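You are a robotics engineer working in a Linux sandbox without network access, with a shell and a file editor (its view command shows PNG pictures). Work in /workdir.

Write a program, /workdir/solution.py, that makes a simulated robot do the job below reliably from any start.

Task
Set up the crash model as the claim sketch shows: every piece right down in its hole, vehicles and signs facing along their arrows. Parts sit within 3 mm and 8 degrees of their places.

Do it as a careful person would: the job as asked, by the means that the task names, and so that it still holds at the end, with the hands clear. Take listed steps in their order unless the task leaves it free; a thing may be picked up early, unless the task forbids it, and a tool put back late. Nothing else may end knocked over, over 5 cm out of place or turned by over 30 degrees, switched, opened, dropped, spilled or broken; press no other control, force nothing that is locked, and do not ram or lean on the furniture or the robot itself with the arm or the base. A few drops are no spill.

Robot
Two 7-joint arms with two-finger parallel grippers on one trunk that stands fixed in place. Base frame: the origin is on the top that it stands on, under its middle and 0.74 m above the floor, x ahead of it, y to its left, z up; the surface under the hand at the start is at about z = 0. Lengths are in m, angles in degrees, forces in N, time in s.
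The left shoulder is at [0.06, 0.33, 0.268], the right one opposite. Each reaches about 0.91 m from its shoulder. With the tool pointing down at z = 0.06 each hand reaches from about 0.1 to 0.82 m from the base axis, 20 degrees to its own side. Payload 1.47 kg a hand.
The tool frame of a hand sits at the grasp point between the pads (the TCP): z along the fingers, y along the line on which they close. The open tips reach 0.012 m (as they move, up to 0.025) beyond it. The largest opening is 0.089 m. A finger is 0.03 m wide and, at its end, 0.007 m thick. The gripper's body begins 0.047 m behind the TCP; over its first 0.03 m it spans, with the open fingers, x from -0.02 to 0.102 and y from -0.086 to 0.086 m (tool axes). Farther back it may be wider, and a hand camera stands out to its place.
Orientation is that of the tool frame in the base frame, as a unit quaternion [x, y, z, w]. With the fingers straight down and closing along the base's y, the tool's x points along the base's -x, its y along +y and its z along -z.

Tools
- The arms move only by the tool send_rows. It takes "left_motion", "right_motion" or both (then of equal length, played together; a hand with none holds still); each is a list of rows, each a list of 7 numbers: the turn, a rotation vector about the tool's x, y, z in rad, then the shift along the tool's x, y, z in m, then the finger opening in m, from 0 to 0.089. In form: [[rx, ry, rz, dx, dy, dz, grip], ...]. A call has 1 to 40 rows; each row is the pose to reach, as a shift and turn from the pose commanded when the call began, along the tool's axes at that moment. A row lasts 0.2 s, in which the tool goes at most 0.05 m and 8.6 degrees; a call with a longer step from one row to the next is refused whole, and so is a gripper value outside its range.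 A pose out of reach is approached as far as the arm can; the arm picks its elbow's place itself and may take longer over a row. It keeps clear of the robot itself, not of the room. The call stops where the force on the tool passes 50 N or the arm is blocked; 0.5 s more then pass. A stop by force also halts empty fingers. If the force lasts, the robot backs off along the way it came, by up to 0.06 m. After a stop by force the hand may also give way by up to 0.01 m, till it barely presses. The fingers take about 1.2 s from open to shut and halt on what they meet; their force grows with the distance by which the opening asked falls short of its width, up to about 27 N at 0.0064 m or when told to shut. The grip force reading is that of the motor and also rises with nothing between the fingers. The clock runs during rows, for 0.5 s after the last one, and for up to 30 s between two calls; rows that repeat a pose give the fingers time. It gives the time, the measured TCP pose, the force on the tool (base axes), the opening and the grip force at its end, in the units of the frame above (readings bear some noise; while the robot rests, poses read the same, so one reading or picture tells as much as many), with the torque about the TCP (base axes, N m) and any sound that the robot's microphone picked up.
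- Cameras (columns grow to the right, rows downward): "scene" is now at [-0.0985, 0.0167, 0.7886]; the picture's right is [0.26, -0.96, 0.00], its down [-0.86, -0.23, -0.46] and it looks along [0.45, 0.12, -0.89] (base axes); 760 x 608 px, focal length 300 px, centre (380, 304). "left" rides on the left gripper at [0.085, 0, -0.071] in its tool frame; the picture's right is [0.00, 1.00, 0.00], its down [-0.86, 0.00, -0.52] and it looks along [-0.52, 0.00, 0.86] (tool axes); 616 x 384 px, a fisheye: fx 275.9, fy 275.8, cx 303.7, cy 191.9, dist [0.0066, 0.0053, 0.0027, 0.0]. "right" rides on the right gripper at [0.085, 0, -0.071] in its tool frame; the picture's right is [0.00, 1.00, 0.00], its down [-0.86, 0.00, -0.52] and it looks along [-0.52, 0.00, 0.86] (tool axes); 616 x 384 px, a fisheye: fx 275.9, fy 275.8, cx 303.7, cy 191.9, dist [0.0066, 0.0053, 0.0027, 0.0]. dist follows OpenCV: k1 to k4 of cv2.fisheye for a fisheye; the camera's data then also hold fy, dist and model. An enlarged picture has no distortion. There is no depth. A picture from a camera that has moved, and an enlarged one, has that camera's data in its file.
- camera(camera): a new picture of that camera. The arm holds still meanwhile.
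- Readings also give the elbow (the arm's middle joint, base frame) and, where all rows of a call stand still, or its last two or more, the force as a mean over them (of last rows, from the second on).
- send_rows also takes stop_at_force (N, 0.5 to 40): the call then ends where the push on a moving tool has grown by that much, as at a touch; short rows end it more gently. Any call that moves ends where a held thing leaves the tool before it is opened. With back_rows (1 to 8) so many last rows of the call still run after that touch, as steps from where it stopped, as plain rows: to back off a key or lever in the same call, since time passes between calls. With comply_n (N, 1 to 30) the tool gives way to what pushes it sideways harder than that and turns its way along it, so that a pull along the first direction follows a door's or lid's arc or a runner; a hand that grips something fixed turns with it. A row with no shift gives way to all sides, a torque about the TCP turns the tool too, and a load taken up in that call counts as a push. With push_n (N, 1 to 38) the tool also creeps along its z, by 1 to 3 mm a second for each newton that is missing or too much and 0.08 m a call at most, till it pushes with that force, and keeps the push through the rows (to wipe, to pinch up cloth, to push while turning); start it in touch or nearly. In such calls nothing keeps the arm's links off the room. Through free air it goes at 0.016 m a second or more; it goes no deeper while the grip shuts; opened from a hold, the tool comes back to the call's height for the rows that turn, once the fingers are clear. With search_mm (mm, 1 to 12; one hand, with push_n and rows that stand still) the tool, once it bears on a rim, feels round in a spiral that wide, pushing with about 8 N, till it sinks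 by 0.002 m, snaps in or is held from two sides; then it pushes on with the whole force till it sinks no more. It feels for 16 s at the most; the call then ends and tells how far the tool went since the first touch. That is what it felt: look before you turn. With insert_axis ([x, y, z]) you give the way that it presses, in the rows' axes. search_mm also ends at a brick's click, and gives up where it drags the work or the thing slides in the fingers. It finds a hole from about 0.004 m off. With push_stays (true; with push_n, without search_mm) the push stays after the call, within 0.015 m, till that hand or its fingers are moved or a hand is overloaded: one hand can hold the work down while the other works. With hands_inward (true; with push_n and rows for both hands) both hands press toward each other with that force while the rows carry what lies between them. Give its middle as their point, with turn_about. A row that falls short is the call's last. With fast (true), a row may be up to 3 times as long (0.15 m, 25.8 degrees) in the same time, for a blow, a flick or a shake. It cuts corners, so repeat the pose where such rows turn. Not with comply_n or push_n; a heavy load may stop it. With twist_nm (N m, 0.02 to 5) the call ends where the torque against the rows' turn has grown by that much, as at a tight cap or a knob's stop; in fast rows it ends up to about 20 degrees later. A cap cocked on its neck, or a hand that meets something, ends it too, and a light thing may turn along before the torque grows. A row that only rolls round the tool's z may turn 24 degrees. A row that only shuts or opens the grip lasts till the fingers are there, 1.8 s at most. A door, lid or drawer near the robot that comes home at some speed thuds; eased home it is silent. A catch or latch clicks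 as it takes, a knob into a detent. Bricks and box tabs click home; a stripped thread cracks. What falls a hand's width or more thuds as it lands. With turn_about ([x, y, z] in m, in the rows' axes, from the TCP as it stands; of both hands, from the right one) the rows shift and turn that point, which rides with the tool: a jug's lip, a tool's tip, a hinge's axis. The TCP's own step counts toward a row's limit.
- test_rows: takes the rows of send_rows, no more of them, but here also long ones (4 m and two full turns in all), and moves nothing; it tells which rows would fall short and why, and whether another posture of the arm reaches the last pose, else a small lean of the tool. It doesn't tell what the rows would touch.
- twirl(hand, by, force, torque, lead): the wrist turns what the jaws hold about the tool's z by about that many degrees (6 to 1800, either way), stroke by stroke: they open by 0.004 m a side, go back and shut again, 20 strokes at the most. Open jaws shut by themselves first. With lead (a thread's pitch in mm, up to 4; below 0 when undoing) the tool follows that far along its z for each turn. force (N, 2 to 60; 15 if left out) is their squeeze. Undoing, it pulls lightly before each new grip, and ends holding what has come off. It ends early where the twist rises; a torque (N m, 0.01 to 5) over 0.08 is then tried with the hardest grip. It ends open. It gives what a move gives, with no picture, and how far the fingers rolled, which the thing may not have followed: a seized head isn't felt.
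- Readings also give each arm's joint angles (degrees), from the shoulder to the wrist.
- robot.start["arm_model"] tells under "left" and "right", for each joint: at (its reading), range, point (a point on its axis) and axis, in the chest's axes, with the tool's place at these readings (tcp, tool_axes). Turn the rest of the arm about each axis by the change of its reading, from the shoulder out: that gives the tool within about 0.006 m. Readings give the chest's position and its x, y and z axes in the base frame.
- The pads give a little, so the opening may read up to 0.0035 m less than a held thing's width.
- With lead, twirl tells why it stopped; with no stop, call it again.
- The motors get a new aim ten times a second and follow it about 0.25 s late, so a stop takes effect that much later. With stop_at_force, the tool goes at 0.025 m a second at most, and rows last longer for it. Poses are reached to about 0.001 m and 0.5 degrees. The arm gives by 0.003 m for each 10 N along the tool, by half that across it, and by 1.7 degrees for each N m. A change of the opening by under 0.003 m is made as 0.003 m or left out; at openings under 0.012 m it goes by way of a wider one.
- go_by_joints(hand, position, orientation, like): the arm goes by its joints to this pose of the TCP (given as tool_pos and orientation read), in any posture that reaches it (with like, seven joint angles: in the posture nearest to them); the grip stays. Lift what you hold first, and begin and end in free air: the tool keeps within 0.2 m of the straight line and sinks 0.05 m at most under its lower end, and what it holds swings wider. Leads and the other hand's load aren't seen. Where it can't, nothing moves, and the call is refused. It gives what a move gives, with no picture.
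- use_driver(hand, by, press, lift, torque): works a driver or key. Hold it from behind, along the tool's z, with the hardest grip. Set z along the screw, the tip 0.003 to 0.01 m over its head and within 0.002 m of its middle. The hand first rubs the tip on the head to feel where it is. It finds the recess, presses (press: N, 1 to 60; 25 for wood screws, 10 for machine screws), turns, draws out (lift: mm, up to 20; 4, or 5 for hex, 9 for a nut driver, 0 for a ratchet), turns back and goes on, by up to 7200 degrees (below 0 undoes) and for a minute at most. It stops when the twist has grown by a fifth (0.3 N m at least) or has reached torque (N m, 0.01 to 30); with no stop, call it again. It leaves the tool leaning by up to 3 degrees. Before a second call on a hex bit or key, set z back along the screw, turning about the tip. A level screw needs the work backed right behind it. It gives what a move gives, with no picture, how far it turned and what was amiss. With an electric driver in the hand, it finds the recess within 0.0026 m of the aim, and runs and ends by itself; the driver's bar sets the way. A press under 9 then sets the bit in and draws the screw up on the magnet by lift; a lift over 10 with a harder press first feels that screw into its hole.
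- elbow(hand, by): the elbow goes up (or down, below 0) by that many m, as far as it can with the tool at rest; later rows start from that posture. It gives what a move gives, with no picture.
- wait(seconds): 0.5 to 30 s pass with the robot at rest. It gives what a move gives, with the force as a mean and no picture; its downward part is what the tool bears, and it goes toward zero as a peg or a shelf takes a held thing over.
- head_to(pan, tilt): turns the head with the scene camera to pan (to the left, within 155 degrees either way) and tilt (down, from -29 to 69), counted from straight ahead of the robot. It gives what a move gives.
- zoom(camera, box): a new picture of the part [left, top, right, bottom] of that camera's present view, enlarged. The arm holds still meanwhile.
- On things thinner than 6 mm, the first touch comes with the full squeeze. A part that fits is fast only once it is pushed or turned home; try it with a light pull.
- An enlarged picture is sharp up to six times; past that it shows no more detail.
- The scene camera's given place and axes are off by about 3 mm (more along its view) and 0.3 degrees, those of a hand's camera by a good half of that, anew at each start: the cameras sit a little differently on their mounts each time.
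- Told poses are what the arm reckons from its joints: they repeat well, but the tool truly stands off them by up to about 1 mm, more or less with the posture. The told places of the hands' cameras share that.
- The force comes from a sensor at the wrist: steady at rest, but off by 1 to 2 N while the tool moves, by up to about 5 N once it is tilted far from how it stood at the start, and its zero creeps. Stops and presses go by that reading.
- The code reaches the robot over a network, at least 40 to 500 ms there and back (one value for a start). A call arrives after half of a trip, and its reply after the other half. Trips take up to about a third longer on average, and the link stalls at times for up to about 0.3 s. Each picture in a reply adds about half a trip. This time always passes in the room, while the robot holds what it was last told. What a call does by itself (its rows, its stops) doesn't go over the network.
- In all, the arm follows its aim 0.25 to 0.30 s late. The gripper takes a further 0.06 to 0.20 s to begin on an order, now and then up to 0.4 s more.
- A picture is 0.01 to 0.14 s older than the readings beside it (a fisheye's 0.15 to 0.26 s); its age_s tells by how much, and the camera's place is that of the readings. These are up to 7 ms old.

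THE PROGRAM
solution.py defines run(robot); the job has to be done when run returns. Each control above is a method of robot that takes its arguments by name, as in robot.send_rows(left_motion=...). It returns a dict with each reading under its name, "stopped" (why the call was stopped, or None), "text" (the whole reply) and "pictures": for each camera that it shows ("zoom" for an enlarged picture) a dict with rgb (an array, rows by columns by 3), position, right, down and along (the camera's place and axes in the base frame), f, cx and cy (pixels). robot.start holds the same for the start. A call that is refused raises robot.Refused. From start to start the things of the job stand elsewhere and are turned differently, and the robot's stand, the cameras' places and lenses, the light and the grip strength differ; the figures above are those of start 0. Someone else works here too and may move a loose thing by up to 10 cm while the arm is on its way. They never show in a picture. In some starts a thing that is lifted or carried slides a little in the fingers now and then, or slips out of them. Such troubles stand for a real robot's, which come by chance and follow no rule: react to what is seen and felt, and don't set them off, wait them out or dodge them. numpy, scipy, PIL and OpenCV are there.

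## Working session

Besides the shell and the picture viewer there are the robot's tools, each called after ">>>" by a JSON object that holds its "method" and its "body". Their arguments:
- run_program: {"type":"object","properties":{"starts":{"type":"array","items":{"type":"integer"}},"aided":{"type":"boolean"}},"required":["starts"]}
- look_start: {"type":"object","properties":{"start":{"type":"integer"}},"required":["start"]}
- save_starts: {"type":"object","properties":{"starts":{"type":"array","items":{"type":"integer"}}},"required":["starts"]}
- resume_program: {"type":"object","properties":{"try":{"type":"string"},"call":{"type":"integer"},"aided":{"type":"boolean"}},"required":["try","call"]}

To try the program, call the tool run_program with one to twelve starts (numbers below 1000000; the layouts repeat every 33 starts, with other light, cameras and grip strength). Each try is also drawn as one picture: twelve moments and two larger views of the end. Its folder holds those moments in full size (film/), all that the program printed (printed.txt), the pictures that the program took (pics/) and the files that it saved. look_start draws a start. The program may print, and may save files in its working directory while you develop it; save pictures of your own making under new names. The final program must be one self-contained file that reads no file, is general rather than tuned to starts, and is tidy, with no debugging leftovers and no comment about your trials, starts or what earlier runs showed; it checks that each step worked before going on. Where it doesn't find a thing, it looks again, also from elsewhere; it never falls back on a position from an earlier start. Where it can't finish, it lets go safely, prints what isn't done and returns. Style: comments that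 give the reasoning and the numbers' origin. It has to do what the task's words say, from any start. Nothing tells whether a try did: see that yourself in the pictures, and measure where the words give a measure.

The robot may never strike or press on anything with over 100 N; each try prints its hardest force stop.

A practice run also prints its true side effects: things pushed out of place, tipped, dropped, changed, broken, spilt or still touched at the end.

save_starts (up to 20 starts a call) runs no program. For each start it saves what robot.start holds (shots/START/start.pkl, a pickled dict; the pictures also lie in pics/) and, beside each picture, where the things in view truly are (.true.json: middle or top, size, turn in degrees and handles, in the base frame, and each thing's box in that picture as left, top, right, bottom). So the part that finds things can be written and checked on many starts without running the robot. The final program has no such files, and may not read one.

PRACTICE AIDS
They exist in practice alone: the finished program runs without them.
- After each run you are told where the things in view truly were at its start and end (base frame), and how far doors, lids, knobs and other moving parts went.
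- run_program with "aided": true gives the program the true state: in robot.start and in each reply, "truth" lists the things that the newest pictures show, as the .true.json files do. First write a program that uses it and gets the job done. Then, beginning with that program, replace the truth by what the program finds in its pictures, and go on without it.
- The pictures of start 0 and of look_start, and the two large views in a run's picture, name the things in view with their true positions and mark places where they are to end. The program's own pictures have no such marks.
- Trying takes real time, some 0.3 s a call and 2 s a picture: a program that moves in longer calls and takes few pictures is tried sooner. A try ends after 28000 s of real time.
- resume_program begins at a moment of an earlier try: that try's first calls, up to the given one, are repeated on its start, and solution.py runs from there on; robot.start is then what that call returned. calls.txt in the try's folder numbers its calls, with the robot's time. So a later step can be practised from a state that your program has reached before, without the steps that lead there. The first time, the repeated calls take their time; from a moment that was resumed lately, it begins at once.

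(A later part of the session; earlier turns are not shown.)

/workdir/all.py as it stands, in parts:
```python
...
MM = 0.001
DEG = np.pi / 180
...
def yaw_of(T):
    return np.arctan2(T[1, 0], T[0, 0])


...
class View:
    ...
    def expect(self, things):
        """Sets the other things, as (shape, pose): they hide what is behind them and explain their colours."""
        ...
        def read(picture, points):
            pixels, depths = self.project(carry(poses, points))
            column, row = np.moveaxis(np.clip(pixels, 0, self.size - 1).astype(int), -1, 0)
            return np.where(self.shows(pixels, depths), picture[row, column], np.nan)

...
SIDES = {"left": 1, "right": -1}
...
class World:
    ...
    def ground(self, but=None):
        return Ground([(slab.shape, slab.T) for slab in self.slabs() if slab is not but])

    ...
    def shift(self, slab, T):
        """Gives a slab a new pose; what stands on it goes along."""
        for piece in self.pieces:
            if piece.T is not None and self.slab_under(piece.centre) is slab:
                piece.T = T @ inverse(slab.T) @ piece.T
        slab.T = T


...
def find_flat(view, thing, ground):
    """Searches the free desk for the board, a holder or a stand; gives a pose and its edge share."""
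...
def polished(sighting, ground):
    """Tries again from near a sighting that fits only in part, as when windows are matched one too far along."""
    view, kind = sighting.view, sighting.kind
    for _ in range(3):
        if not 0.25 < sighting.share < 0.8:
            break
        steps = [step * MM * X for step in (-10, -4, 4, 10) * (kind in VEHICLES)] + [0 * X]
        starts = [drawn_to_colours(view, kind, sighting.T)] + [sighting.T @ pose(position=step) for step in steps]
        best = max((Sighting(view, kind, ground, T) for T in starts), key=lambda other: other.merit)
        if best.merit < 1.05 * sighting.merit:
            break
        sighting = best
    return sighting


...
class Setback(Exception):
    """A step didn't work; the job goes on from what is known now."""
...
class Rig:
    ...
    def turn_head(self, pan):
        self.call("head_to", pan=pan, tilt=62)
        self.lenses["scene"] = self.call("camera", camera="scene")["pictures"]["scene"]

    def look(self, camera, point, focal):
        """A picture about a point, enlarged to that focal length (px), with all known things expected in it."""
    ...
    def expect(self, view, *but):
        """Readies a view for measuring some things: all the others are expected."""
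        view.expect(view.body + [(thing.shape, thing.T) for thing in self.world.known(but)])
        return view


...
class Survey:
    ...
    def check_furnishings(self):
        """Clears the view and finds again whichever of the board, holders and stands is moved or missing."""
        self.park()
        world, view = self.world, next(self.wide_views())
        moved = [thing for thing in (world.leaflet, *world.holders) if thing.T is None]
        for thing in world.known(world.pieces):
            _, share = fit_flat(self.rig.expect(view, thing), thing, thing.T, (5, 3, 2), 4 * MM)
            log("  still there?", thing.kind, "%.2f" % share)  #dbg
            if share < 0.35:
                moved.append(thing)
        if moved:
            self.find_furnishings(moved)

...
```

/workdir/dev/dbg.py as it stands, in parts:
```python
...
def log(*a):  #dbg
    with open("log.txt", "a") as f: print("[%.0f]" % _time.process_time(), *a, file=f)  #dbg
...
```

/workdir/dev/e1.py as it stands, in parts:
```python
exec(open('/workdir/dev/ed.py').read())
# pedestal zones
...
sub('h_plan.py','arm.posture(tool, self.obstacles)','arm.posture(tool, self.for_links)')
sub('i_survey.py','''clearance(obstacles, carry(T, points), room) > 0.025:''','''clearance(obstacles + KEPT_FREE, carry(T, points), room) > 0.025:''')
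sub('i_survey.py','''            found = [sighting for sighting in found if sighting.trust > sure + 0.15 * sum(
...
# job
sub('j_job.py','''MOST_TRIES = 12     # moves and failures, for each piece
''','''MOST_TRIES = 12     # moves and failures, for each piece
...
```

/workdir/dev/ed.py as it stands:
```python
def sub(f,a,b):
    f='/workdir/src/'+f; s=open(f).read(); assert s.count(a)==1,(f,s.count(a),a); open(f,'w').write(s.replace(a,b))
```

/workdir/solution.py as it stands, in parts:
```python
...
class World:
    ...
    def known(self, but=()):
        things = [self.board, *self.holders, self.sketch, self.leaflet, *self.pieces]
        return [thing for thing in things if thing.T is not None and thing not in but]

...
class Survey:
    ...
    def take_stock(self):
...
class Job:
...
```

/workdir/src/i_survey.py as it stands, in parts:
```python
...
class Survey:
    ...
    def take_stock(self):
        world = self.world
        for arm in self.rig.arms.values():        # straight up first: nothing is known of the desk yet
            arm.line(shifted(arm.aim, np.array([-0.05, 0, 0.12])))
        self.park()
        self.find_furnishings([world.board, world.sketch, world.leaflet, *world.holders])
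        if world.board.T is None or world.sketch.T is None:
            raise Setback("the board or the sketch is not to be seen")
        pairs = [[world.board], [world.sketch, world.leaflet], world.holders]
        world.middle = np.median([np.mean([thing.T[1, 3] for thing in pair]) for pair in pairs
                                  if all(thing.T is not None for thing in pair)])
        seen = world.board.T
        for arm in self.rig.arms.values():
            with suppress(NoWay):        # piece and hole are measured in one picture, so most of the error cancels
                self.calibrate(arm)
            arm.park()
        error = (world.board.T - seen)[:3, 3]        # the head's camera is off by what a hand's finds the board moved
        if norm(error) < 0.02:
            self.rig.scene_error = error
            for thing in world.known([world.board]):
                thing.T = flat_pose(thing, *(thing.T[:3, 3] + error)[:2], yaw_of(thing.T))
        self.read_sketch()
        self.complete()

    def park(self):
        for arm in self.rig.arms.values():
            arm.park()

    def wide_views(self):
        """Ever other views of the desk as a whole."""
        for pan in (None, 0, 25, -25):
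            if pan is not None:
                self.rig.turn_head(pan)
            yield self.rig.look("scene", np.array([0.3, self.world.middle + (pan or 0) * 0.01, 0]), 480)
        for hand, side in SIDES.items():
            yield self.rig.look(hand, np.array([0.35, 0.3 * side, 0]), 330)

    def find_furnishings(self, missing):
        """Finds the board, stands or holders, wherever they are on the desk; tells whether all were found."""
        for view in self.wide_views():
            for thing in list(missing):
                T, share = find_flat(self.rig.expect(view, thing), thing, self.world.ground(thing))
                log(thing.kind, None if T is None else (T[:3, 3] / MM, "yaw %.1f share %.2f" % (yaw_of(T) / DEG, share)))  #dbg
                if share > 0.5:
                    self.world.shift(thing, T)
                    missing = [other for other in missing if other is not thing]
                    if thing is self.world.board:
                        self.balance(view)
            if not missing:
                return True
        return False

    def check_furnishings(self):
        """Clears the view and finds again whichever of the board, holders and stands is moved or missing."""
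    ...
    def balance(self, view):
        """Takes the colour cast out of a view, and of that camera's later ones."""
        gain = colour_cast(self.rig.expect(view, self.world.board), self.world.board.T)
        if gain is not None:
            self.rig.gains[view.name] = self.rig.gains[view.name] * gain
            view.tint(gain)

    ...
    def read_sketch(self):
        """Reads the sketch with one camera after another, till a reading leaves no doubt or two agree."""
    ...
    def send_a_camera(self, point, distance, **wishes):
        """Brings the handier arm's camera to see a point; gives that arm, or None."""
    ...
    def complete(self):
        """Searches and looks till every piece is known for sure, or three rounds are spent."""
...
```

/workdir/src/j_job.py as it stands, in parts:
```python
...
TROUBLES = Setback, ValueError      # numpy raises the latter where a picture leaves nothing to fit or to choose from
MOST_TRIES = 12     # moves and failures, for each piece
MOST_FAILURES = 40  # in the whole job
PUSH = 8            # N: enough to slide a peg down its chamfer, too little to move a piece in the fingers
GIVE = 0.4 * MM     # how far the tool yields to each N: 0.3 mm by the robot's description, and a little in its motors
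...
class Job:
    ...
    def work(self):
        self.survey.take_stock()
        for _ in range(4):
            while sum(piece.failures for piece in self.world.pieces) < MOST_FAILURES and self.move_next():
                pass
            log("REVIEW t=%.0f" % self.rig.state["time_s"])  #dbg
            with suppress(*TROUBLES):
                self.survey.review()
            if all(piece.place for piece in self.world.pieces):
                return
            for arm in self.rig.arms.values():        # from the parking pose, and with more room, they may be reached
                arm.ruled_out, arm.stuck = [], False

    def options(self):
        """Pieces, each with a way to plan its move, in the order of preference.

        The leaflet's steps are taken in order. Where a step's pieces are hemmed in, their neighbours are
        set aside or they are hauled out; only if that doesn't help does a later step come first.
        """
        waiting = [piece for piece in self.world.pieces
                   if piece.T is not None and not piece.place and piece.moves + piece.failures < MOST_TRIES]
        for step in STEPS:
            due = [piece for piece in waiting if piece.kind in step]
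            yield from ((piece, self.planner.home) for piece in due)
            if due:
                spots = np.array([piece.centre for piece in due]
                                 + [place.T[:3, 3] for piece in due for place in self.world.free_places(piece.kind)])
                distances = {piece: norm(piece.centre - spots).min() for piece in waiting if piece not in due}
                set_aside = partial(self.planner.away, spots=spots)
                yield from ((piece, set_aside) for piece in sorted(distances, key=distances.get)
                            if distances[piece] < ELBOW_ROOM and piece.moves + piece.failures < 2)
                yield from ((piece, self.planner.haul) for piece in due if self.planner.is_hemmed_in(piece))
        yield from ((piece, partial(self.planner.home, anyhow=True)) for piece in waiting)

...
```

View /workdir/v/m2.png

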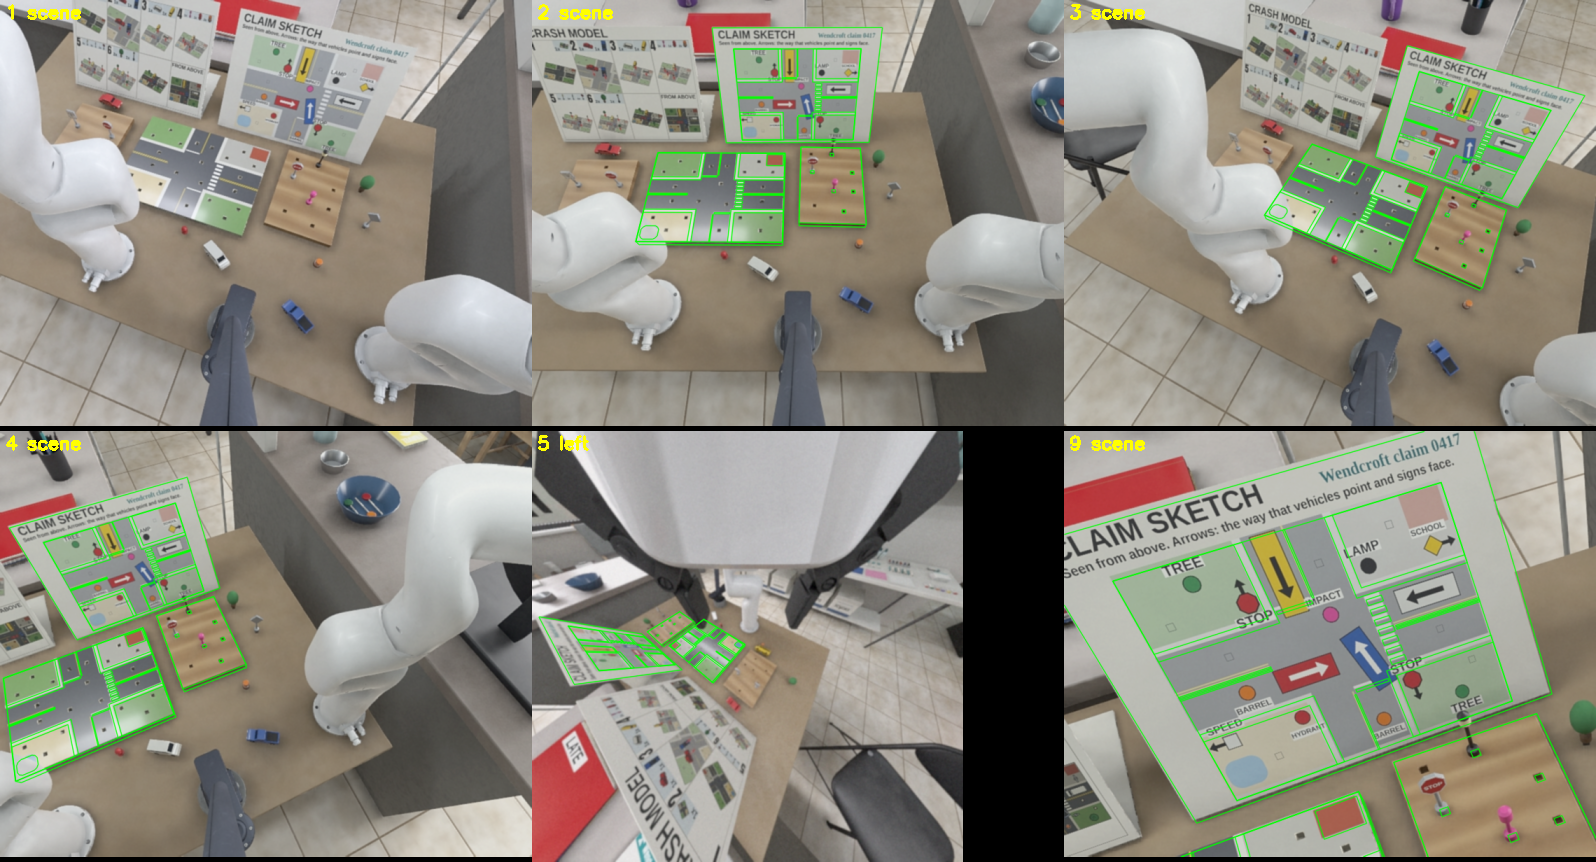

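```bash
cd /workdir; python - <<'E'
exec(open('dev/ed.py').read())
sub('i_survey.py','''        self.find_furnishings([world.board, world.sketch, world.leaflet, *world.holders])
        if world.board.T is None or world.sketch.T is None:
            raise Setback("the board or the sketch is not to be seen")
        pairs = [[world.board], [world.sketch, world.leaflet], world.holders]
        world.middle = np.median([np.mean([thing.T[1, 3] for thing in pair]) for pair in pairs
                                  if all(thing.T is not None for thing in pair)])
        seen = world.board.T
''','''        self.find_furnishings([world.board, world.sketch, world.leaflet])
        if world.board.T is None or world.sketch.T is None:
            raise Setback("the board or the sketch is not to be seen")
        seen, world.middle = world.board.T, world.board.T[1, 3]
''')
sub('i_survey.py','''        self.read_sketch()
        self.complete()
''','''        self.find_furnishings(world.holders)
        pairs = [[world.board], [world.sketch, world.leaflet], world.holders]        # one of them may have been moved
        world.middle = np.median([np.mean([thing.T[1, 3] for thing in pair]) for pair in pairs
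                                  if all(thing.T is not None for thing in pair)])
        self.read_sketch()
        self.complete()
''')
sub('i_survey.py','''        """Ever other views of the desk as a whole."""
        for pan in (None, 0, 25, -25):
            if pan is not None:
                self.rig.turn_head(pan)
            yield self.rig.look("scene", np.array([0.3, self.world.middle + (pan or 0) * 0.01, 0]), 480)
        for hand, side in SIDES.items():
            yield self.rig.look(hand, np.array([0.35, 0.3 * side, 0]), 330)

    def find_furnishings(self, missing):
        """Finds the board, stands or holders, wherever they are on the desk; tells whether all were found."""
        for view in self.wide_views():
            for thing in list(missing):
                T, share = find_flat(self.rig.expect(view, thing), thing, self.world.ground(thing))
                log(thing.kind, None if T is None else (T[:3, 3] / MM, "yaw %.1f share %.2f" % (yaw_of(T) / DEG, share)))  #dbg
                if share > 0.5:
                    self.world.shift(thing, T)
                    missing = [other for other in missing if other is not thing]
                    if thing is self.world.board:
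                        self.balance(view)
            if not missing:
                return True
        return False
''','''        """Ever other views of the desk: as a whole, then from above its sides, which the shoulders hide in part."""
        middle = np.array([0.3, self.world.middle, 0])
        yield self.rig.look("scene", middle, 480)
        for pan in (25, -25, 0):
            self.rig.turn_head(pan)
            yield self.rig.look("scene", middle + Y * pan * 0.01, 480)
        for distance, side in product((0.42, 0.5), np.array([1, -1]) * np.copysign(0.32, self.world.middle)):
            arm = self.send_a_camera(middle + Y * side, distance)
            if arm:
                yield self.rig.look(arm.hand, middle + Y * side, 380)

    def find_furnishings(self, missing):
        """Finds the board, stands or holders, wherever they are. A doubtful fit stands till a view gives a better."""
        shares = dict.fromkeys(missing, 0.5)
        for view in self.wide_views():
            for thing in missing:
                T, share = find_flat(self.rig.expect(view, thing), thing, self.world.ground(thing))
                log(thing.kind, None if T is None else (T[:3, 3] / MM, "yaw %.1f share %.2f" % (yaw_of(T) / DEG, share)))  #dbg
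                if share > shares[thing]:
                    shares[thing] = share
                    self.world.shift(thing, T)
                    if thing is self.world.board:
                        self.balance(view)
            missing = [thing for thing in missing if shares[thing] < 0.7]
            if not missing:
                break
        self.park()
''')
sub('j_job.py','''MOST_TRIES = 12     # moves and failures, for each piece
MOST_FAILURES = 40  # in the whole job
''','''MOST_TRIES = 12     # moves and failures, for each piece in a round
MOST_FAILURES = 25  # for all pieces in a round
''')
sub('j_job.py','''        for _ in range(4):
            while sum''','''        for _ in range(3):
            while sum''')
sub('j_job.py','''                arm.ruled_out, arm.stuck = [], False

''','''                arm.ruled_out, arm.stuck = [], False
            for piece in self.world.pieces:
                piece.moves, piece.failures = 0, 0

''')
sub('j_job.py','''        The leaflet's steps are taken in order. Where a step's pieces are hemmed in, their neighbours are
        set aside or they are hauled out; only if that doesn't help does a later step come first.
''','''        The leaflet's steps are taken in order. Where a step's pieces are hemmed in or keep failing, their
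        neighbours are set aside or they are hauled out; only if that doesn't help does a later step come first.
''')
sub('j_job.py','''            yield from ((piece, self.planner.home) for piece in due)
''','''            yield from ((piece, self.planner.home) for piece in due if piece.failures < 3)
''')
sub('j_job.py','''                yield from ((piece, self.planner.haul) for''','''                yield from ((piece, self.planner.home) for piece in due if 3 <= piece.failures < 7)
                yield from ((piece, self.planner.haul) for''')
sub('j_job.py','''                with suppress(*TROUBLES):
                    self.survey.complete()
            return True''','''                with suppress(*TROUBLES):
                    if piece.failures % 2 == 0:        # something may have been moved into the way
                        self.survey.check_furnishings()
                    self.survey.complete()
            return True''')
E
cat dev/build.py; cat dev/dbg.py; ls dev | tr '\n' ' '; grep -n "find_furnishings" src/*.py
```

```text
import glob,sys,re
s=''.join(open(f).read() for f in sorted(glob.glob('/workdir/src/*.py')))
if '--final' in sys.argv: s=''.join(l for l in s.splitlines(True) if not l.rstrip().endswith('#dbg'))
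else: s+=open('/workdir/dev/dbg.py').read()
compile(s,'solution.py','exec'); open('/workdir/solution.py','w').write(s); print(len(s.splitlines()),'lines')


import pickle as _pickle, time as _time  #dbg
np.set_printoptions(precision=2, suppress=True, linewidth=170)  #dbg
_N = [0]  #dbg
def log(*a):  #dbg
    with open("log.txt", "a") as f: print("[%.0f]" % _time.process_time(), *a, file=f)  #dbg
def keep(rig, view, picture):  #dbg
    _N[0] += 1  #dbg
    w = rig.world  #dbg
    things = [(t.kind, t.T, t.measured) for t in [w.board, *w.holders, w.sketch, w.leaflet, *w.pieces]]  #dbg
    st = {k: v for k, v in rig.state.items() if k not in ("pictures", "text", "arm_model")}  #dbg
    pic = dict(picture, rgb=cv2.imencode(".png", picture["rgb"])[1])  #dbg
    held = {h: (a.load.kind if a.load else None, a.held) for h, a in rig.arms.items()}  #dbg
    _pickle.dump(dict(pic=pic, camera=view.camera, name=view.name, gain=rig.gains[view.name], things=things, middle=w.middle, state=st, held=held), open("v%03d.pkl" % _N[0], "wb"))  #dbg
    log("  picture", _N[0], view.name, "t=%.0f" % rig.state["time_s"])  #dbg
_NAMES={'model car':'car','model pickup':'pickup','model van':'van','model bus':'bus','impact marker':'marker','model hydrant':'hydrant','model barrel':'barrel','stop sign':'stop sign','speed limit sign':'speed sign','school sign':'school sign','model tree':'tree','model street lamp':'lamp'}  #dbg
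def compare(rig, piece):  #dbg
    ts = [t for t in rig.state.get("truth") or [] if _NAMES.get(t["name"]) == piece.kind]  #dbg
    if ts:  #dbg
        t = min(ts, key=lambda t: norm(piece.centre - t["centre"])); m = 90 if is_round(piece.kind) else 360  #dbg
        log("      truth: err", ((piece.centre - t["centre"]) / MM).round(1), "yaw %.0f" % ((yaw_of(piece.T) / DEG + 90 * (piece.kind in SIGNS) - t["yaw"] + m / 2) % m - m / 2), "tilt %.0f/%d" % (np.arccos(min(piece.T[2, 2], 1)) / DEG, t["tilt"]), "z", t["centre"][2])  #dbg
def describe(p):  #dbg
    lean = lambda T: np.degrees(np.arccos(min(1, -T[2, 2]))) * (-1 if T[2, 0] < 0 else 1)  #dbg
    tip = carry(p.grip, Z * fingertip(p.width)) / MM  #dbg
    return '%s up %.2f %s w%.0f tip %s lean %.0f/%.0f cost %.1f -> %s' % (p.piece.kind, p.piece.T[2, 2], p.arm.hand, p.width / MM, tip.round(0), lean(p.piece.T @ p.grip), lean(p.place.T @ p.grip), p.cost, 'ROUGH' if p.rough else 'OWN' if p.place.kind else 'hole' if p.place.slab else 'flat %s' % p.place.T[2, :3].round(1))  #dbg
build.py cal.py cmp.py dbg.py e1.py e2.py e3.py e4.py e5.py e6.py e7.py ed.py fits.pkl kin0.py lg.sh lib.py metric.py mkworlds.py mock.py mont.py pegs.pkl plib.py probe_body.py probe_body2.py show.py simplan.py solution_020.py solution_023.py solution_024.py solution_026.py solution_027.py sum.sh t1.py t10.py t11.py t12.py t13.py t14.py t15.py t16.py t17.py t18.py t19.py t2.py t20.py t21.py t22.py t23.py t24.py t25.py t26.py t27.py t28.py t29.py t3.py t30.py t31.py t4.py t40.py t41.py t42.py t43.py t44.py t45.py t46.py t47.py t48.py t49.py t5.py t50.py t51.py t52.py t53.py t54.py t55.py t56.py t57.py t58.py t59.py t6.py t60.py t61.py t62.py t63.py t64.py t65.py t66.py t67.py t68.py t7.py t70.py t71.py t8.py t9.py src/i_survey.py:27:        self.find_furnishings([world.board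, world.sketch, world.leaflet])
src/i_survey.py:40:        self.find_furnishings(world.holders)
src/i_survey.py:63:    def find_furnishings(self, missing):
src/i_survey.py:91:            self.find_furnishings(moved)
```

```bash
cd /workdir; python dev/build.py; cat >> solution.py <<'E'
def run(robot):
    job = Job(robot)
    job.survey.complete = lambda: None
    job.survey.take_stock()
    for t in job.world.known(job.world.pieces):
        log("RESULT", t.kind, (t.T[:3, 3] / MM).round(), round(yaw_of(t.T) / DEG, 1))
    job.survey.check_furnishings()
    for k, view in enumerate(job.survey.wide_views()):
        if k >= 4:
            for h in job.world.holders:
                T, share = find_flat(job.rig.expect(view, h), h, job.world.ground(h))
                log("AGAIN", view.name, None if T is None else (T[:3, 3] / MM, "yaw %.1f share %.2f" % (yaw_of(T) / DEG, share)))
    job.survey.park()
E
```

```text
2781 lines
```

>>> {"method": "run_program", "body": {"starts": [110,117,17,137,154,149,156,143], "aided": true}}

```text
start 110: the program ran to its end; ended at 98 s after 78 calls; force stops 0; side effects: none; picture: runs/028_start110/film.png
truly, at the start (base frame, m): model pickup middle [0.075, -0.131, 0.018], turned 58.0 degrees; model car middle [0.495, 0.544, 0.016], turned -95.0 degrees; model bus middle [0.188, 0.509, 0.014], turned -87.0 degrees; model van middle [0.144, 0.081, 0.019], turned -125.0 degrees; model barrel middle [0.156, 0.492, 0.016], turned 80.0 degrees; model barrel middle [0.211, -0.149, 0.016], turned 178.0 degrees; model hydrant middle [0.18, 0.178, 0.018], turned -64.0 degrees; impact marker middle [0.362, -0.093, 0.04], turned -91.0 degrees; stop sign middle [0.423, -0.037, 0.046], turned -91.0 degrees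; stop sign middle [0.375, 0.477, 0.046], turned -90.0 degrees; speed limit sign middle [0.375, 0.587, 0.046], turned -90.0 degrees; school sign middle [0.352, -0.243, 0.039], turned 69.0 degrees; model street lamp middle [0.482, -0.093, 0.05], turned -91.0 degrees; model tree middle [0.453, -0.218, 0.035], turned 72.0 degrees; model tree middle [0.261, 0.713, 0.035], turned -22.0 degrees; claim sketch middle [0.631, 0.005, 0.133], turned -89.0 degrees
truly, at the end (base frame, m): model pickup middle [0.075, -0.131, 0.018], turned 58.0 degrees; model car middle [0.495, 0.544, 0.016], turned -95.0 degrees; model bus middle [0.188, 0.509, 0.014], turned -87.0 degrees; model van middle [0.144, 0.081, 0.019], turned -125.0 degrees; model barrel middle [0.156, 0.492, 0.016], turned 80.0 degrees; model barrel middle [0.211, -0.149, 0.016], turned 178.0 degrees; model hydrant middle [0.18, 0.178, 0.018], turned -64.0 degrees; impact marker middle [0.362, -0.093, 0.04], turned -91.0 degrees; stop sign middle [0.423, -0.037, 0.046], turned -91.0 degrees; stop sign middle [0.375, 0.477, 0.046], turned -90.0 degrees; speed limit sign middle [0.375, 0.587, 0.046], turned -90.0 degrees; school sign middle [0.352, -0.243, 0.039], turned 69.0 degrees; model street lamp middle [0.482, -0.093, 0.05], turned -91.0 degrees; model tree middle [0.453, -0.218, 0.035], turned 72.0 degrees; model tree middle [0.261, 0.713, 0.035], turned -22.0 degrees; candy bowl middle [0.5, -0.64, 0.183], turned 0.0 degrees

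start 117: the program ran to its end; ended at 130 s after 76 calls; force stops 0; side effects: none; picture: runs/028_start117/film.png
truly, at the start (base frame, m): model pickup middle [0.448, -0.075, 0.018], turned 98.0 degrees; model car middle [0.155, 0.512, 0.017], turned 11.0 degrees; model bus middle [0.426, 0.626, 0.014], turned 114.0 degrees; model van middle [0.072, -0.202, 0.019], turned 147.0 degrees; model barrel middle [0.1, 0.597, 0.016], turned 69.0 degrees; model barrel middle [0.105, -0.066, 0.016], turned -25.0 degrees; model hydrant middle [0.442, 0.565, 0.018], turned -109.0 degrees; impact marker middle [0.265, -0.15, 0.04], turned -90.0 degrees; stop sign middle [0.325, -0.093, 0.046], turned -90.0 degrees; stop sign middle [0.325, 0.427, 0.046], turned -90.0 degrees; speed limit sign middle [0.325, 0.537, 0.046], turned -90.0 degrees; school sign middle [0.262, -0.317, 0.039], turned -54.0 degrees; model street lamp middle [0.385, -0.148, 0.05], turned -90.0 degrees; model tree middle [0.178, -0.283, 0.035], turned 172.0 degrees; model tree middle [0.061, 0.417, 0.035], turned 160.0 degrees; claim sketch middle [0.586, -0.062, 0.133], turned -89.0 degrees
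truly, at the end (base frame, m): model pickup middle [0.448, -0.075, 0.018], turned 98.0 degrees; model car middle [0.155, 0.512, 0.017], turned 11.0 degrees; model bus middle [0.426, 0.626, 0.014], turned 114.0 degrees; model van middle [0.072, -0.202, 0.019], turned 147.0 degrees; model barrel middle [0.1, 0.597, 0.016], turned 69.0 degrees; model barrel middle [0.105, -0.066, 0.016], turned -25.0 degrees; model hydrant middle [0.442, 0.565, 0.018], turned -109.0 degrees; impact marker middle [0.265, -0.15, 0.04], turned -90.0 degrees; stop sign middle [0.325, -0.093, 0.046], turned -90.0 degrees; stop sign middle [0.325, 0.427, 0.046], turned -90.0 degrees; speed limit sign middle [0.325, 0.537, 0.046], turned -90.0 degrees; school sign middle [0.262, -0.317, 0.039], turned -54.0 degrees; model street lamp middle [0.385, -0.148, 0.05], turned -90.0 degrees; model tree middle [0.178, -0.283, 0.035], turned 172.0 degrees; model tree middle [0.061, 0.417, 0.035], turned 160.0 degrees; candy bowl middle [0.45, -0.69, 0.183], turned 0.0 degrees

start 17: the program ran to its end; ended at 88 s after 59 calls; force stops 0; side effects: none; picture: runs/028_start17/film.png
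truly, at the start (base frame, m): model pickup middle [0.137, -0.504, 0.018], turned -111.0 degrees; model car middle [0.149, -0.106, 0.016], turned -107.0 degrees; model bus middle [0.24, 0.287, 0.022], turned 7.0 degrees; model van middle [0.183, -0.627, 0.019], turned 31.0 degrees; model barrel middle [0.207, 0.095, 0.016], turned 124.0 degrees; model barrel middle [0.352, -0.397, 0.016], turned -96.0 degrees; model hydrant middle [0.184, -0.22, 0.018], turned -158.0 degrees; impact marker middle [0.315, -0.5, 0.04], turned -90.0 degrees; stop sign middle [0.375, -0.443, 0.046], turned -90.0 degrees; stop sign middle [0.419, 0.113, 0.046], turned -92.0 degrees; speed limit sign middle [0.423, 0.223, 0.046], turned -92.0 degrees; school sign middle [0.474, -0.559, 0.039], turned -23.0 degrees; model street lamp middle [0.435, -0.498, 0.05], turned -90.0 degrees; model tree middle [0.447, -0.668, 0.035], turned -125.0 degrees; model tree middle [0.167, 0.02, 0.035], turned -128.0 degrees; leaflet middle [0.627, 0.045, 0.133], turned -91.0 degrees
truly, at the end (base frame, m): model pickup middle [0.137, -0.504, 0.018], turned -111.0 degrees; model car middle [0.149, -0.106, 0.016], turned -107.0 degrees; model bus middle [0.24, 0.287, 0.022], turned 7.0 degrees; model van middle [0.183, -0.627, 0.019], turned 31.0 degrees; model barrel middle [0.207, 0.095, 0.016], turned 124.0 degrees; model barrel middle [0.352, -0.397, 0.016], turned -96.0 degrees; model hydrant middle [0.184, -0.22, 0.018], turned -158.0 degrees; impact marker middle [0.315, -0.5, 0.04], turned -90.0 degrees; stop sign middle [0.375, -0.443, 0.046], turned -90.0 degrees; stop sign middle [0.419, 0.113, 0.046], turned -92.0 degrees; speed limit sign middle [0.423, 0.223, 0.046], turned -92.0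 degrees; school sign middle [0.474, -0.559, 0.039], turned -23.0 degrees; model street lamp middle [0.435, -0.498, 0.05], turned -90.0 degrees; model tree middle [0.447, -0.668, 0.035], turned -125.0 degrees; model tree middle [0.167, 0.02, 0.035], turned -128.0 degrees; claim sketch middle [0.608, -0.452, 0.133], turned -91.0 degrees

start 137: the program ran to its end; ended at 79 s after 61 calls; force stops 0; side effects: none; picture: runs/028_start137/film.png
truly, at the start (base frame, m): model pickup middle [0.185, -0.104, 0.018], turned -125.0 degrees; model car middle [0.134, 0.451, 0.016], turned -178.0 degrees; model bus middle [0.178, 0.558, 0.014], turned 83.0 degrees; model van middle [0.342, -0.249, 0.019], turned 21.0 degrees; model barrel middle [0.359, 0.427, 0.016], turned 142.0 degrees; model barrel middle [0.285, -0.204, 0.016], turned -75.0 degrees; model hydrant middle [0.49, 0.43, 0.018], turned 60.0 degrees; impact marker middle [0.342, -0.076, 0.04], turned -91.0 degrees; stop sign middle [0.403, -0.021, 0.046], turned -91.0 degrees; stop sign middle [0.375, 0.477, 0.046], turned -90.0 degrees; speed limit sign middle [0.375, 0.587, 0.046], turned -90.0 degrees; school sign middle [0.446, -0.25, 0.039], turned -98.0 degrees; model street lamp middle [0.462, -0.077, 0.05], turned -91.0 degrees; model tree middle [0.073, 0.113, 0.035], turned 51.0 degrees; model tree middle [0.384, 0.692, 0.035], turned 77.0 degrees; model piece holder middle [0.367, -0.072, 0.009], turned -91.0 degrees
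truly, at the end (base frame, m): model pickup middle [0.185, -0.104, 0.018], turned -125.0 degrees; model car middle [0.134, 0.451, 0.016], turned -178.0 degrees; model bus middle [0.178, 0.558, 0.014], turned 83.0 degrees; model van middle [0.342, -0.249, 0.019], turned 21.0 degrees; model barrel middle [0.359, 0.427, 0.016], turned 142.0 degrees; model barrel middle [0.285, -0.204, 0.016], turned -75.0 degrees; model hydrant middle [0.49, 0.43, 0.018], turned 60.0 degrees; impact marker middle [0.342, -0.076, 0.04], turned -91.0 degrees; stop sign middle [0.403, -0.021, 0.046], turned -91.0 degrees; stop sign middle [0.375, 0.477, 0.046], turned -90.0 degrees; speed limit sign middle [0.375, 0.587, 0.046], turned -90.0 degrees; school sign middle [0.446, -0.25, 0.039], turned -98.0 degrees; model street lamp middle [0.462, -0.077, 0.05], turned -91.0 degrees; model tree middle [0.073, 0.113, 0.035], turned 51.0 degrees; model tree middle [0.384, 0.692, 0.035], turned 77.0 degrees; candy bowl middle [0.5, -0.64, 0.183], turned 0.0 degrees

start 154: the program ran to its end; ended at 85 s after 62 calls; force stops 0; side effects: none; picture: runs/028_start154/film.png
truly, at the start (base frame, m): model pickup middle [0.114, -0.199, 0.018], turned -46.0 degrees; model car middle [0.119, -0.056, 0.016], turned 102.0 degrees; model bus middle [0.318, 0.394, 0.022], turned 123.0 degrees; model van middle [0.286, -0.578, 0.019], turned 65.0 degrees; model barrel middle [0.153, 0.151, 0.016], turned -39.0 degrees; model barrel middle [0.359, -0.29, 0.016], turned -8.0 degrees; model hydrant middle [0.145, 0.081, 0.018], turned 178.0 degrees; impact marker middle [0.315, -0.4, 0.04], turned -90.0 degrees; stop sign middle [0.375, -0.343, 0.046], turned -90.0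 degrees; stop sign middle [0.375, 0.177, 0.046], turned -90.0 degrees; speed limit sign middle [0.375, 0.287, 0.046], turned -90.0 degrees; school sign middle [0.4, -0.521, 0.039], turned 178.0 degrees; model street lamp middle [0.435, -0.398, 0.05], turned -90.0 degrees; model tree middle [0.113, -0.481, 0.035], turned -81.0 degrees; model tree middle [0.397, 0.374, 0.035], turned 13.0 degrees; crossroads board middle [0.35, -0.08, 0.01], turned -90.0 degrees
truly, at the end (base frame, m): model pickup middle [0.114, -0.199, 0.018], turned -46.0 degrees; model car middle [0.119, -0.056, 0.016], turned 102.0 degrees; model bus middle [0.318, 0.394, 0.022], turned 123.0 degrees; model van middle [0.286, -0.578, 0.019], turned 65.0 degrees; model barrel middle [0.153, 0.151, 0.016], turned -39.0 degrees; model barrel middle [0.359, -0.29, 0.016], turned -8.0 degrees; model hydrant middle [0.145, 0.081, 0.018], turned 178.0 degrees; impact marker middle [0.315, -0.4, 0.04], turned -90.0 degrees; stop sign middle [0.375, -0.343, 0.046], turned -90.0 degrees; stop sign middle [0.375, 0.177, 0.046], turned -90.0 degrees; speed limit sign middle [0.375, 0.287, 0.046], turned -90.0 degrees; school sign middle [0.4, -0.521, 0.039], turned 178.0 degrees; model street lamp middle [0.435, -0.398, 0.05], turned -90.0 degrees; model tree middle [0.113, -0.481, 0.035], turned -81.0 degrees; model tree middle [0.397, 0.374, 0.035], turned 13.0 degrees

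start 149: the program ran to its end; ended at 99 s after 69 calls; force stops 0; side effects: none; picture: runs/028_start149/film.png
truly, at the start (base frame, m): model pickup middle [0.137, -0.504, 0.018], turned -111.0 degrees; model car middle [0.149, -0.106, 0.016], turned -107.0 degrees; model bus middle [0.24, 0.287, 0.022], turned 7.0 degrees; model van middle [0.183, -0.627, 0.019], turned 31.0 degrees; model barrel middle [0.207, 0.095, 0.016], turned 124.0 degrees; model barrel middle [0.352, -0.397, 0.016], turned -96.0 degrees; model hydrant middle [0.184, -0.22, 0.018], turned -158.0 degrees; impact marker middle [0.315, -0.5, 0.04], turned -90.0 degrees; stop sign middle [0.375, -0.443, 0.046], turned -90.0 degrees; stop sign middle [0.419, 0.113, 0.046], turned -92.0 degrees; speed limit sign middle [0.423, 0.223, 0.046], turned -92.0 degrees; school sign middle [0.474, -0.559, 0.039], turned -23.0 degrees; model street lamp middle [0.435, -0.498, 0.05], turned -90.0 degrees; model tree middle [0.447, -0.668, 0.035], turned -125.0 degrees; model tree middle [0.167, 0.02, 0.035], turned -128.0 degrees; leaflet middle [0.627, 0.045, 0.133], turned -91.0 degrees
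truly, at the end (base frame, m): model pickup middle [0.137, -0.504, 0.018], turned -111.0 degrees; model car middle [0.149, -0.106, 0.016], turned -107.0 degrees; model bus middle [0.24, 0.287, 0.022], turned 7.0 degrees; model van middle [0.183, -0.627, 0.019], turned 31.0 degrees; model barrel middle [0.207, 0.095, 0.016], turned 124.0 degrees; model barrel middle [0.352, -0.397, 0.016], turned -96.0 degrees; model hydrant middle [0.184, -0.22, 0.018], turned -158.0 degrees; impact marker middle [0.315, -0.5, 0.04], turned -90.0 degrees; stop sign middle [0.375, -0.443, 0.046], turned -90.0 degrees; stop sign middle [0.419, 0.113, 0.046], turned -92.0 degrees; speed limit sign middle [0.423, 0.223, 0.046], turned -92.0 degrees; school sign middle [0.474, -0.559, 0.039], turned -23.0 degrees; model street lamp middle [0.435, -0.498, 0.05], turned -90.0 degrees; model tree middle [0.447, -0.668, 0.035], turned -125.0 degrees; model tree middle [0.167, 0.02, 0.035], turned -128.0 degrees; claim sketch middle [0.608, -0.452, 0.133], turned -91.0 degrees

start 156: the program ran to its end; ended at 102 s after 63 calls; force stops 0; side effects: none; picture: runs/028_start156/film.png
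truly, at the start (base frame, m): model pickup middle [0.197, -0.414, 0.014], turned -83.0 degrees; model car middle [0.491, 0.234, 0.016], turned 85.0 degrees; model bus middle [0.269, 0.367, 0.014], turned 163.0 degrees; model van middle [0.257, -0.28, 0.014], turned 0.0 degrees; model barrel middle [0.14, 0.075, 0.016], turned 81.0 degrees; model barrel middle [0.098, -0.231, 0.016], turned 18.0 degrees; model hydrant middle [0.427, 0.39, 0.018], turned -144.0 degrees; impact marker middle [0.331, -0.405, 0.04], turned -89.0 degrees; stop sign middle [0.39, -0.347, 0.046], turned -89.0 degrees; stop sign middle [0.375, 0.177, 0.046], turned -90.0 degrees; speed limit sign middle [0.375, 0.287, 0.046], turned -90.0 degrees; school sign middle [0.459, -0.497, 0.039], turned -71.0 degrees; model street lamp middle [0.451, -0.401, 0.05], turned -89.0 degrees; model tree middle [0.227, -0.523, 0.035], turned 105.0 degrees; model tree middle [0.368, 0.353, 0.035], turned -70.0 degrees; claim sketch middle [0.635, -0.32, 0.133], turned -89.0 degrees
truly, at the end (base frame, m): model pickup middle [0.197, -0.414, 0.014], turned -83.0 degrees; model car middle [0.491, 0.234, 0.016], turned 85.0 degrees; model bus middle [0.269, 0.367, 0.014], turned 163.0 degrees; model van middle [0.257, -0.28, 0.014], turned 0.0 degrees; model barrel middle [0.14, 0.075, 0.016], turned 81.0 degrees; model barrel middle [0.098, -0.231, 0.016], turned 18.0 degrees; model hydrant middle [0.427, 0.39, 0.018], turned -144.0 degrees; impact marker middle [0.331, -0.405, 0.04], turned -89.0 degrees; stop sign middle [0.39, -0.347, 0.046], turned -89.0 degrees; stop sign middle [0.375, 0.177, 0.046], turned -90.0 degrees; speed limit sign middle [0.375, 0.287, 0.046], turned -90.0 degrees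; school sign middle [0.459, -0.497, 0.039], turned -71.0 degrees; model street lamp middle [0.451, -0.401, 0.05], turned -89.0 degrees; model tree middle [0.227, -0.523, 0.035], turned 105.0 degrees; model tree middle [0.368, 0.353, 0.035], turned -70.0 degrees

start 143: the program ran to its end; ended at 91 s after 61 calls; force stops 0; side effects: none; picture: runs/028_start143/film.png
truly, at the start (base frame, m): model pickup middle [0.075, -0.131, 0.018], turned 58.0 degrees; model car middle [0.495, 0.544, 0.016], turned -95.0 degrees; model bus middle [0.188, 0.509, 0.014], turned -87.0 degrees; model van middle [0.144, 0.081, 0.019], turned -125.0 degrees; model barrel middle [0.156, 0.492, 0.016], turned 80.0 degrees; model barrel middle [0.211, -0.149, 0.016], turned 178.0 degrees; model hydrant middle [0.18, 0.178, 0.018], turned -64.0 degrees; impact marker middle [0.362, -0.093, 0.04], turned -91.0 degrees; stop sign middle [0.423, -0.037, 0.046], turned -91.0 degrees; stop sign middle [0.375, 0.477, 0.046], turned -90.0 degrees; speed limit sign middle [0.375, 0.587, 0.046], turned -90.0 degrees; school sign middle [0.352, -0.243, 0.039], turned 69.0 degrees; model street lamp middle [0.482, -0.093, 0.05], turned -91.0 degrees; model tree middle [0.453, -0.218, 0.035], turned 72.0 degrees; model tree middle [0.261, 0.713, 0.035], turned -22.0 degrees; claim sketch middle [0.631, 0.005, 0.133], turned -89.0 degrees
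truly, at the end (base frame, m): model pickup middle [0.075, -0.131, 0.018], turned 58.0 degrees; model car middle [0.495, 0.544, 0.016], turned -95.0 degrees; model bus middle [0.188, 0.509, 0.014], turned -87.0 degrees; model van middle [0.144, 0.081, 0.019], turned -125.0 degrees; model barrel middle [0.156, 0.492, 0.016], turned 80.0 degrees; model barrel middle [0.211, -0.149, 0.016], turned 178.0 degrees; model hydrant middle [0.18, 0.178, 0.018], turned -64.0 degrees; impact marker middle [0.362, -0.093, 0.04], turned -91.0 degrees; stop sign middle [0.423, -0.037, 0.046], turned -91.0 degrees; stop sign middle [0.375, 0.477, 0.046], turned -90.0 degrees; speed limit sign middle [0.375, 0.587, 0.046], turned -90.0 degrees; school sign middle [0.352, -0.243, 0.039], turned 69.0 degrees; model street lamp middle [0.482, -0.093, 0.05], turned -91.0 degrees; model tree middle [0.453, -0.218, 0.035], turned 72.0 degrees; model tree middle [0.261, 0.713, 0.035], turned -22.0 degrees; candy bowl middle [0.5, -0.64, 0.183], turned 0.0 degrees
```

```bash
cd /workdir; for r in runs/028_*; do echo "== $r"; grep -E "\] (holder|leaflet|board|sketch)|AGAIN|RESULT holder|still there\? (holder|leaf)" $r/log.txt | sed 's/array//; s/  */ /g; s/\[[0-9]*\] //; s/\.[0-9]* *,/,/g' | tr '\n' ';' | sed 's/share //g; s/yaw //g; s/still there? /?/g'; echo; done
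```

```text
== runs/028_start110
board (([346, 218, 19.02]), '-90.2 0.89');sketch (([530, 2, 0.56]), '-89.8 0.83');leaflet (([531, 477, 0.53]), '-89.7 0.89');holder (([386, -86, 17.07]), '-91.4 0.89');holder (([439, 562, 18.19]), '-0.0 0.52');holder (([439, 562, 18.11]), '0.1 0.50');holder (([409, 531, 18.02]), '89.6 0.61');holder (([341, 540, 17.95]), '-91.8 0.67');holder (([340, 535, 18.42]), '-90.0 0.94');RESULT holder [387. -87. 17.] -91.4;RESULT holder [341. 536. 18.] -90.0;?holder 0.90;?holder 0.82;?leaflet 0.83;AGAIN left (([152, 555, 18.16]), '11.0 0.17');AGAIN left (([341, 535, 18.54]), '-90.0 0.94');AGAIN right (([387, -87, 17.71]), '-91.1 0.93');AGAIN right (([321, 511, 17.55]), '-171.3 0.35');AGAIN left (([387, -87, 17.98]), '-91.2 0.88');AGAIN left (([340, 535, 18.67]), '-90.1 0.94');AGAIN right (([387, -87, 18.12]), '-91.1 0.93');AGAIN right (([339, 536, 18.81]), '-89.7 0.77');
== runs/028_start117
board (([298, 170, 20.02]), '-90.0 0.91');sketch (([487, -61, 3.34]), '-89.5 0.87');leaflet (([482, 407, 1.65]), '-92.2 0.86');holder (([ 289, -144, 17.46]), '-90.0 0.88');holder (([ 466, -106, 17.99]), '90.2 0.33');holder (([ 465, -106, 17.95]), '90.3 0.29');holder (([351, 435, 17.99]), '-89.7 0.52');holder (([349, 527, 17.97]), '-29.0 0.33');holder (([291, 485, 17.7 ]), '-90.0 0.87');RESULT holder [ 290. -145. 17.] -90.0;RESULT holder [292. 485. 18.] -90.0;?holder 0.89;?holder 0.94;?leaflet 0.82;AGAIN left (([ 292, -143, 18.5 ]), '-90.0 0.81');AGAIN left (([292, 485, 17.49]), '-90.0 0.88');AGAIN right (([ 289, -144, 17.68]), '-89.9 0.83');AGAIN right (([288, 484, 18.65]), '-90.3 0.79');AGAIN left (([ 291, -143, 18.37]), '-90.4 0.80');AGAIN left (([292, 485, 17.6 ]), '-90.0 0.82');AGAIN right (([ 288, -144, 17.89]), '-89.9 0.80');AGAIN right (([287, 485, 18.54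]), '-90.0 0.83');
== runs/028_start137
board (([345, 218, 18.33]), '-90.0 0.87');sketch (([506, -21, -0.98]), '-88.7 0.86');leaflet (([518, 450, -0.54]), '-91.1 0.89');holder (([367, -70, 16.53]), '-91.3 0.91');holder (([339, 534, 17.63]), '-90.0 0.90');RESULT holder [367. -70. 17.] -91.3;RESULT holder [339. 535. 18.] -90.0;?holder 0.89;?holder 0.86;?leaflet 0.86;AGAIN left (([320, -28, 18.33]), '-50.5 0.27');AGAIN left (([340, 534, 18.38]), '-90.0 0.95');AGAIN right (([365, -71, 18.2 ]), '-91.3 0.91');AGAIN right (([320, 512, 17.79]), '-171.4 0.36');AGAIN left (([365, -71, 18.61]), '-91.4 0.86');AGAIN left (([340, 534, 18.56]), '-90.1 0.94');AGAIN right (([365, -71, 18.34]), '-91.3 0.92');AGAIN right (([338, 536, 19.03]), '-90.1 0.79');
== runs/028_start143
board (([348, 219, 19.59]), '-90.2 0.89');sketch (([532, 3, 1.43]), '-89.7 0.86');leaflet (([533, 479, 1.16]), '-89.6 0.90');holder (([386, -87, 16.95]), '-91.4 0.89');holder (([342, 535, 17.91]), '-90.1 0.90');RESULT holder [386. -88. 17.] -91.4;RESULT holder [342. 535. 18.] -90.1;?holder 0.88;?holder 0.89;?leaflet 0.84;AGAIN left (([348, -42, 17.97]), '-50.8 0.29');AGAIN left (([340, 534, 18.57]), '-89.9 0.95');AGAIN right (([387, -88, 17.79]), '-91.2 0.92');AGAIN right (([323, 505, 18.11]), '-171.7 0.37');AGAIN left (([387, -89, 18.39]), '-91.1 0.90');AGAIN left (([339, 534, 18.53]), '-89.9 0.94');AGAIN right (([387, -88, 18.07]), '-91.2 0.92');AGAIN right (([340, 533, 18.38]), '-90.1 0.84');
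== runs/028_start149
board (([ 355, -182, 20.89]), '-90.1 0.90');sketch (([ 519, -455, 2.58]), '-91.0 0.81');leaflet (([536, 43, 3.66]), '-90.6 0.80');holder (([386, 172, 18.04]), '-91.8 0.81');holder (([ 409, -524, 18.12]), '-176.0 0.44');holder (([ 371, -524, 18.06]), '-0.3 0.76');RESULT holder [387. 173. 18.] -91.8;RESULT holder [ 371. -525. 18.] -0.3;?holder 0.92;?holder 0.72;?leaflet 0.77;AGAIN right (([385, 174, 19.09]), '-91.8 0.83');AGAIN right (([ 339, -493, 18.14]), '-90.1 0.92');AGAIN left (([385, 172, 18.07]), '-91.7 0.95');AGAIN left (([214, 344, 17.1 ]), '-89.9 0.32');AGAIN right (([385, 175, 19.49]), '-91.9 0.79');AGAIN right (([ 338, -493, 18.3 ]), '-90.1 0.91');AGAIN left (([385, 172, 18.17]), '-91.7 0.95');AGAIN left (([ 339, -493, 18.51]), '-89.7 0.79');
== runs/028_start154
board (([355, -76, 17.21]), '-90.1 0.85');sketch (([ 519, -353, -2. ]), '-93.3 0.84');leaflet (([530, 160, -0.42]), '-88.3 0.83');holder (([335, 233, 17.7 ]), '-90.1 0.70');holder (([ 340, -393, 17.21]), '-89.9 0.82');holder (([332, 237, 17.21]), '-90.0 0.74');RESULT holder [333. 237. 17.] -90.0;RESULT holder [ 340. -394. 17.] -89.9;?holder 0.73;?holder 0.70;?leaflet 0.87;AGAIN right (([343, 228, 17.33]), '-89.9 0.95');AGAIN right (([ 341, -397, 17.38]), '-90.0 0.91');AGAIN left (([339, 234, 17.6 ]), '-90.2 0.95');AGAIN left (([ 292, -341, 18.29]), '-46.6 0.27');AGAIN right (([342, 229, 17.42]), '-89.8 0.88');AGAIN right (([ 341, -397, 17.47]), '-90.0 0.92');AGAIN left (([340, 233, 18.02]), '-90.2 0.94');AGAIN left (([ 337, -397, 18.48]), '-90.1 0.80');
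== runs/028_start156
board (([351, -80, 23.01]), '-89.9 0.87');sketch (([ 543, -323, 4.93]), '-89.9 0.76');leaflet (([532, 138, 5.54]), '-90.5 0.73');holder (([ 355, -400, 18.48]), '-89.0 0.84');holder (([331, 236, 19.45]), '-89.9 0.68');holder (([332, 235, 19.24]), '-90.0 0.74');RESULT holder [ 356. -401. 18.] -89.0;RESULT holder [332. 235. 19.] -90.0;?holder 0.83;?holder 0.76;?leaflet 0.68;AGAIN right (([ 355, -399, 17.79]), '-89.0 0.90');AGAIN right (([237, 282, 18.19]), '97.3 0.35');AGAIN left (([ 332, -307, 17.53]), '-169.4 0.28');AGAIN left (([340, 236, 17.55]), '-90.0 0.96');AGAIN right (([ 355, -399, 17.88]), '-89.1 0.91');AGAIN right (([340, 232, 18.59]), '-90.5 0.90');AGAIN left (([ 356, -396, 17.63]), '-88.8 0.78');AGAIN left (([340, 236, 17.84]), '-90.0 0.95');
== runs/028_start17
board (([ 344, -178, 18.4 ]), '-90.0 0.89');sketch (([ 506, -448, 0.14]), '-90.4 0.85');leaflet (([524, 46, 0.46]), '-90.7 0.84');holder (([386, 170, 17.71]), '-91.8 0.85');holder (([ 339, -494, 17.53]), '-90.1 0.83');RESULT holder [387. 171. 18.] -91.8;RESULT holder [ 339. -495. 18.] -90.1;?holder 0.85;?holder 0.84;?leaflet 0.82;AGAIN right (([385, 166, 19.08]), '-91.8 0.80');AGAIN right (([ 340, -496, 18.5 ]), '-89.9 0.91');AGAIN left (([386, 172, 18.05]), '-91.7 0.95');AGAIN left (([ 345, -455, 18.15]), '96.9 0.37');AGAIN right (([384, 168, 18.67]), '-91.6 0.74');AGAIN right (([ 340, -496, 18.67]), '-89.9 0.92');AGAIN left (([386, 172, 18.31]), '-91.6 0.95');AGAIN left (([ 339, -493, 17.94]), '-89.7 0.85');
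```

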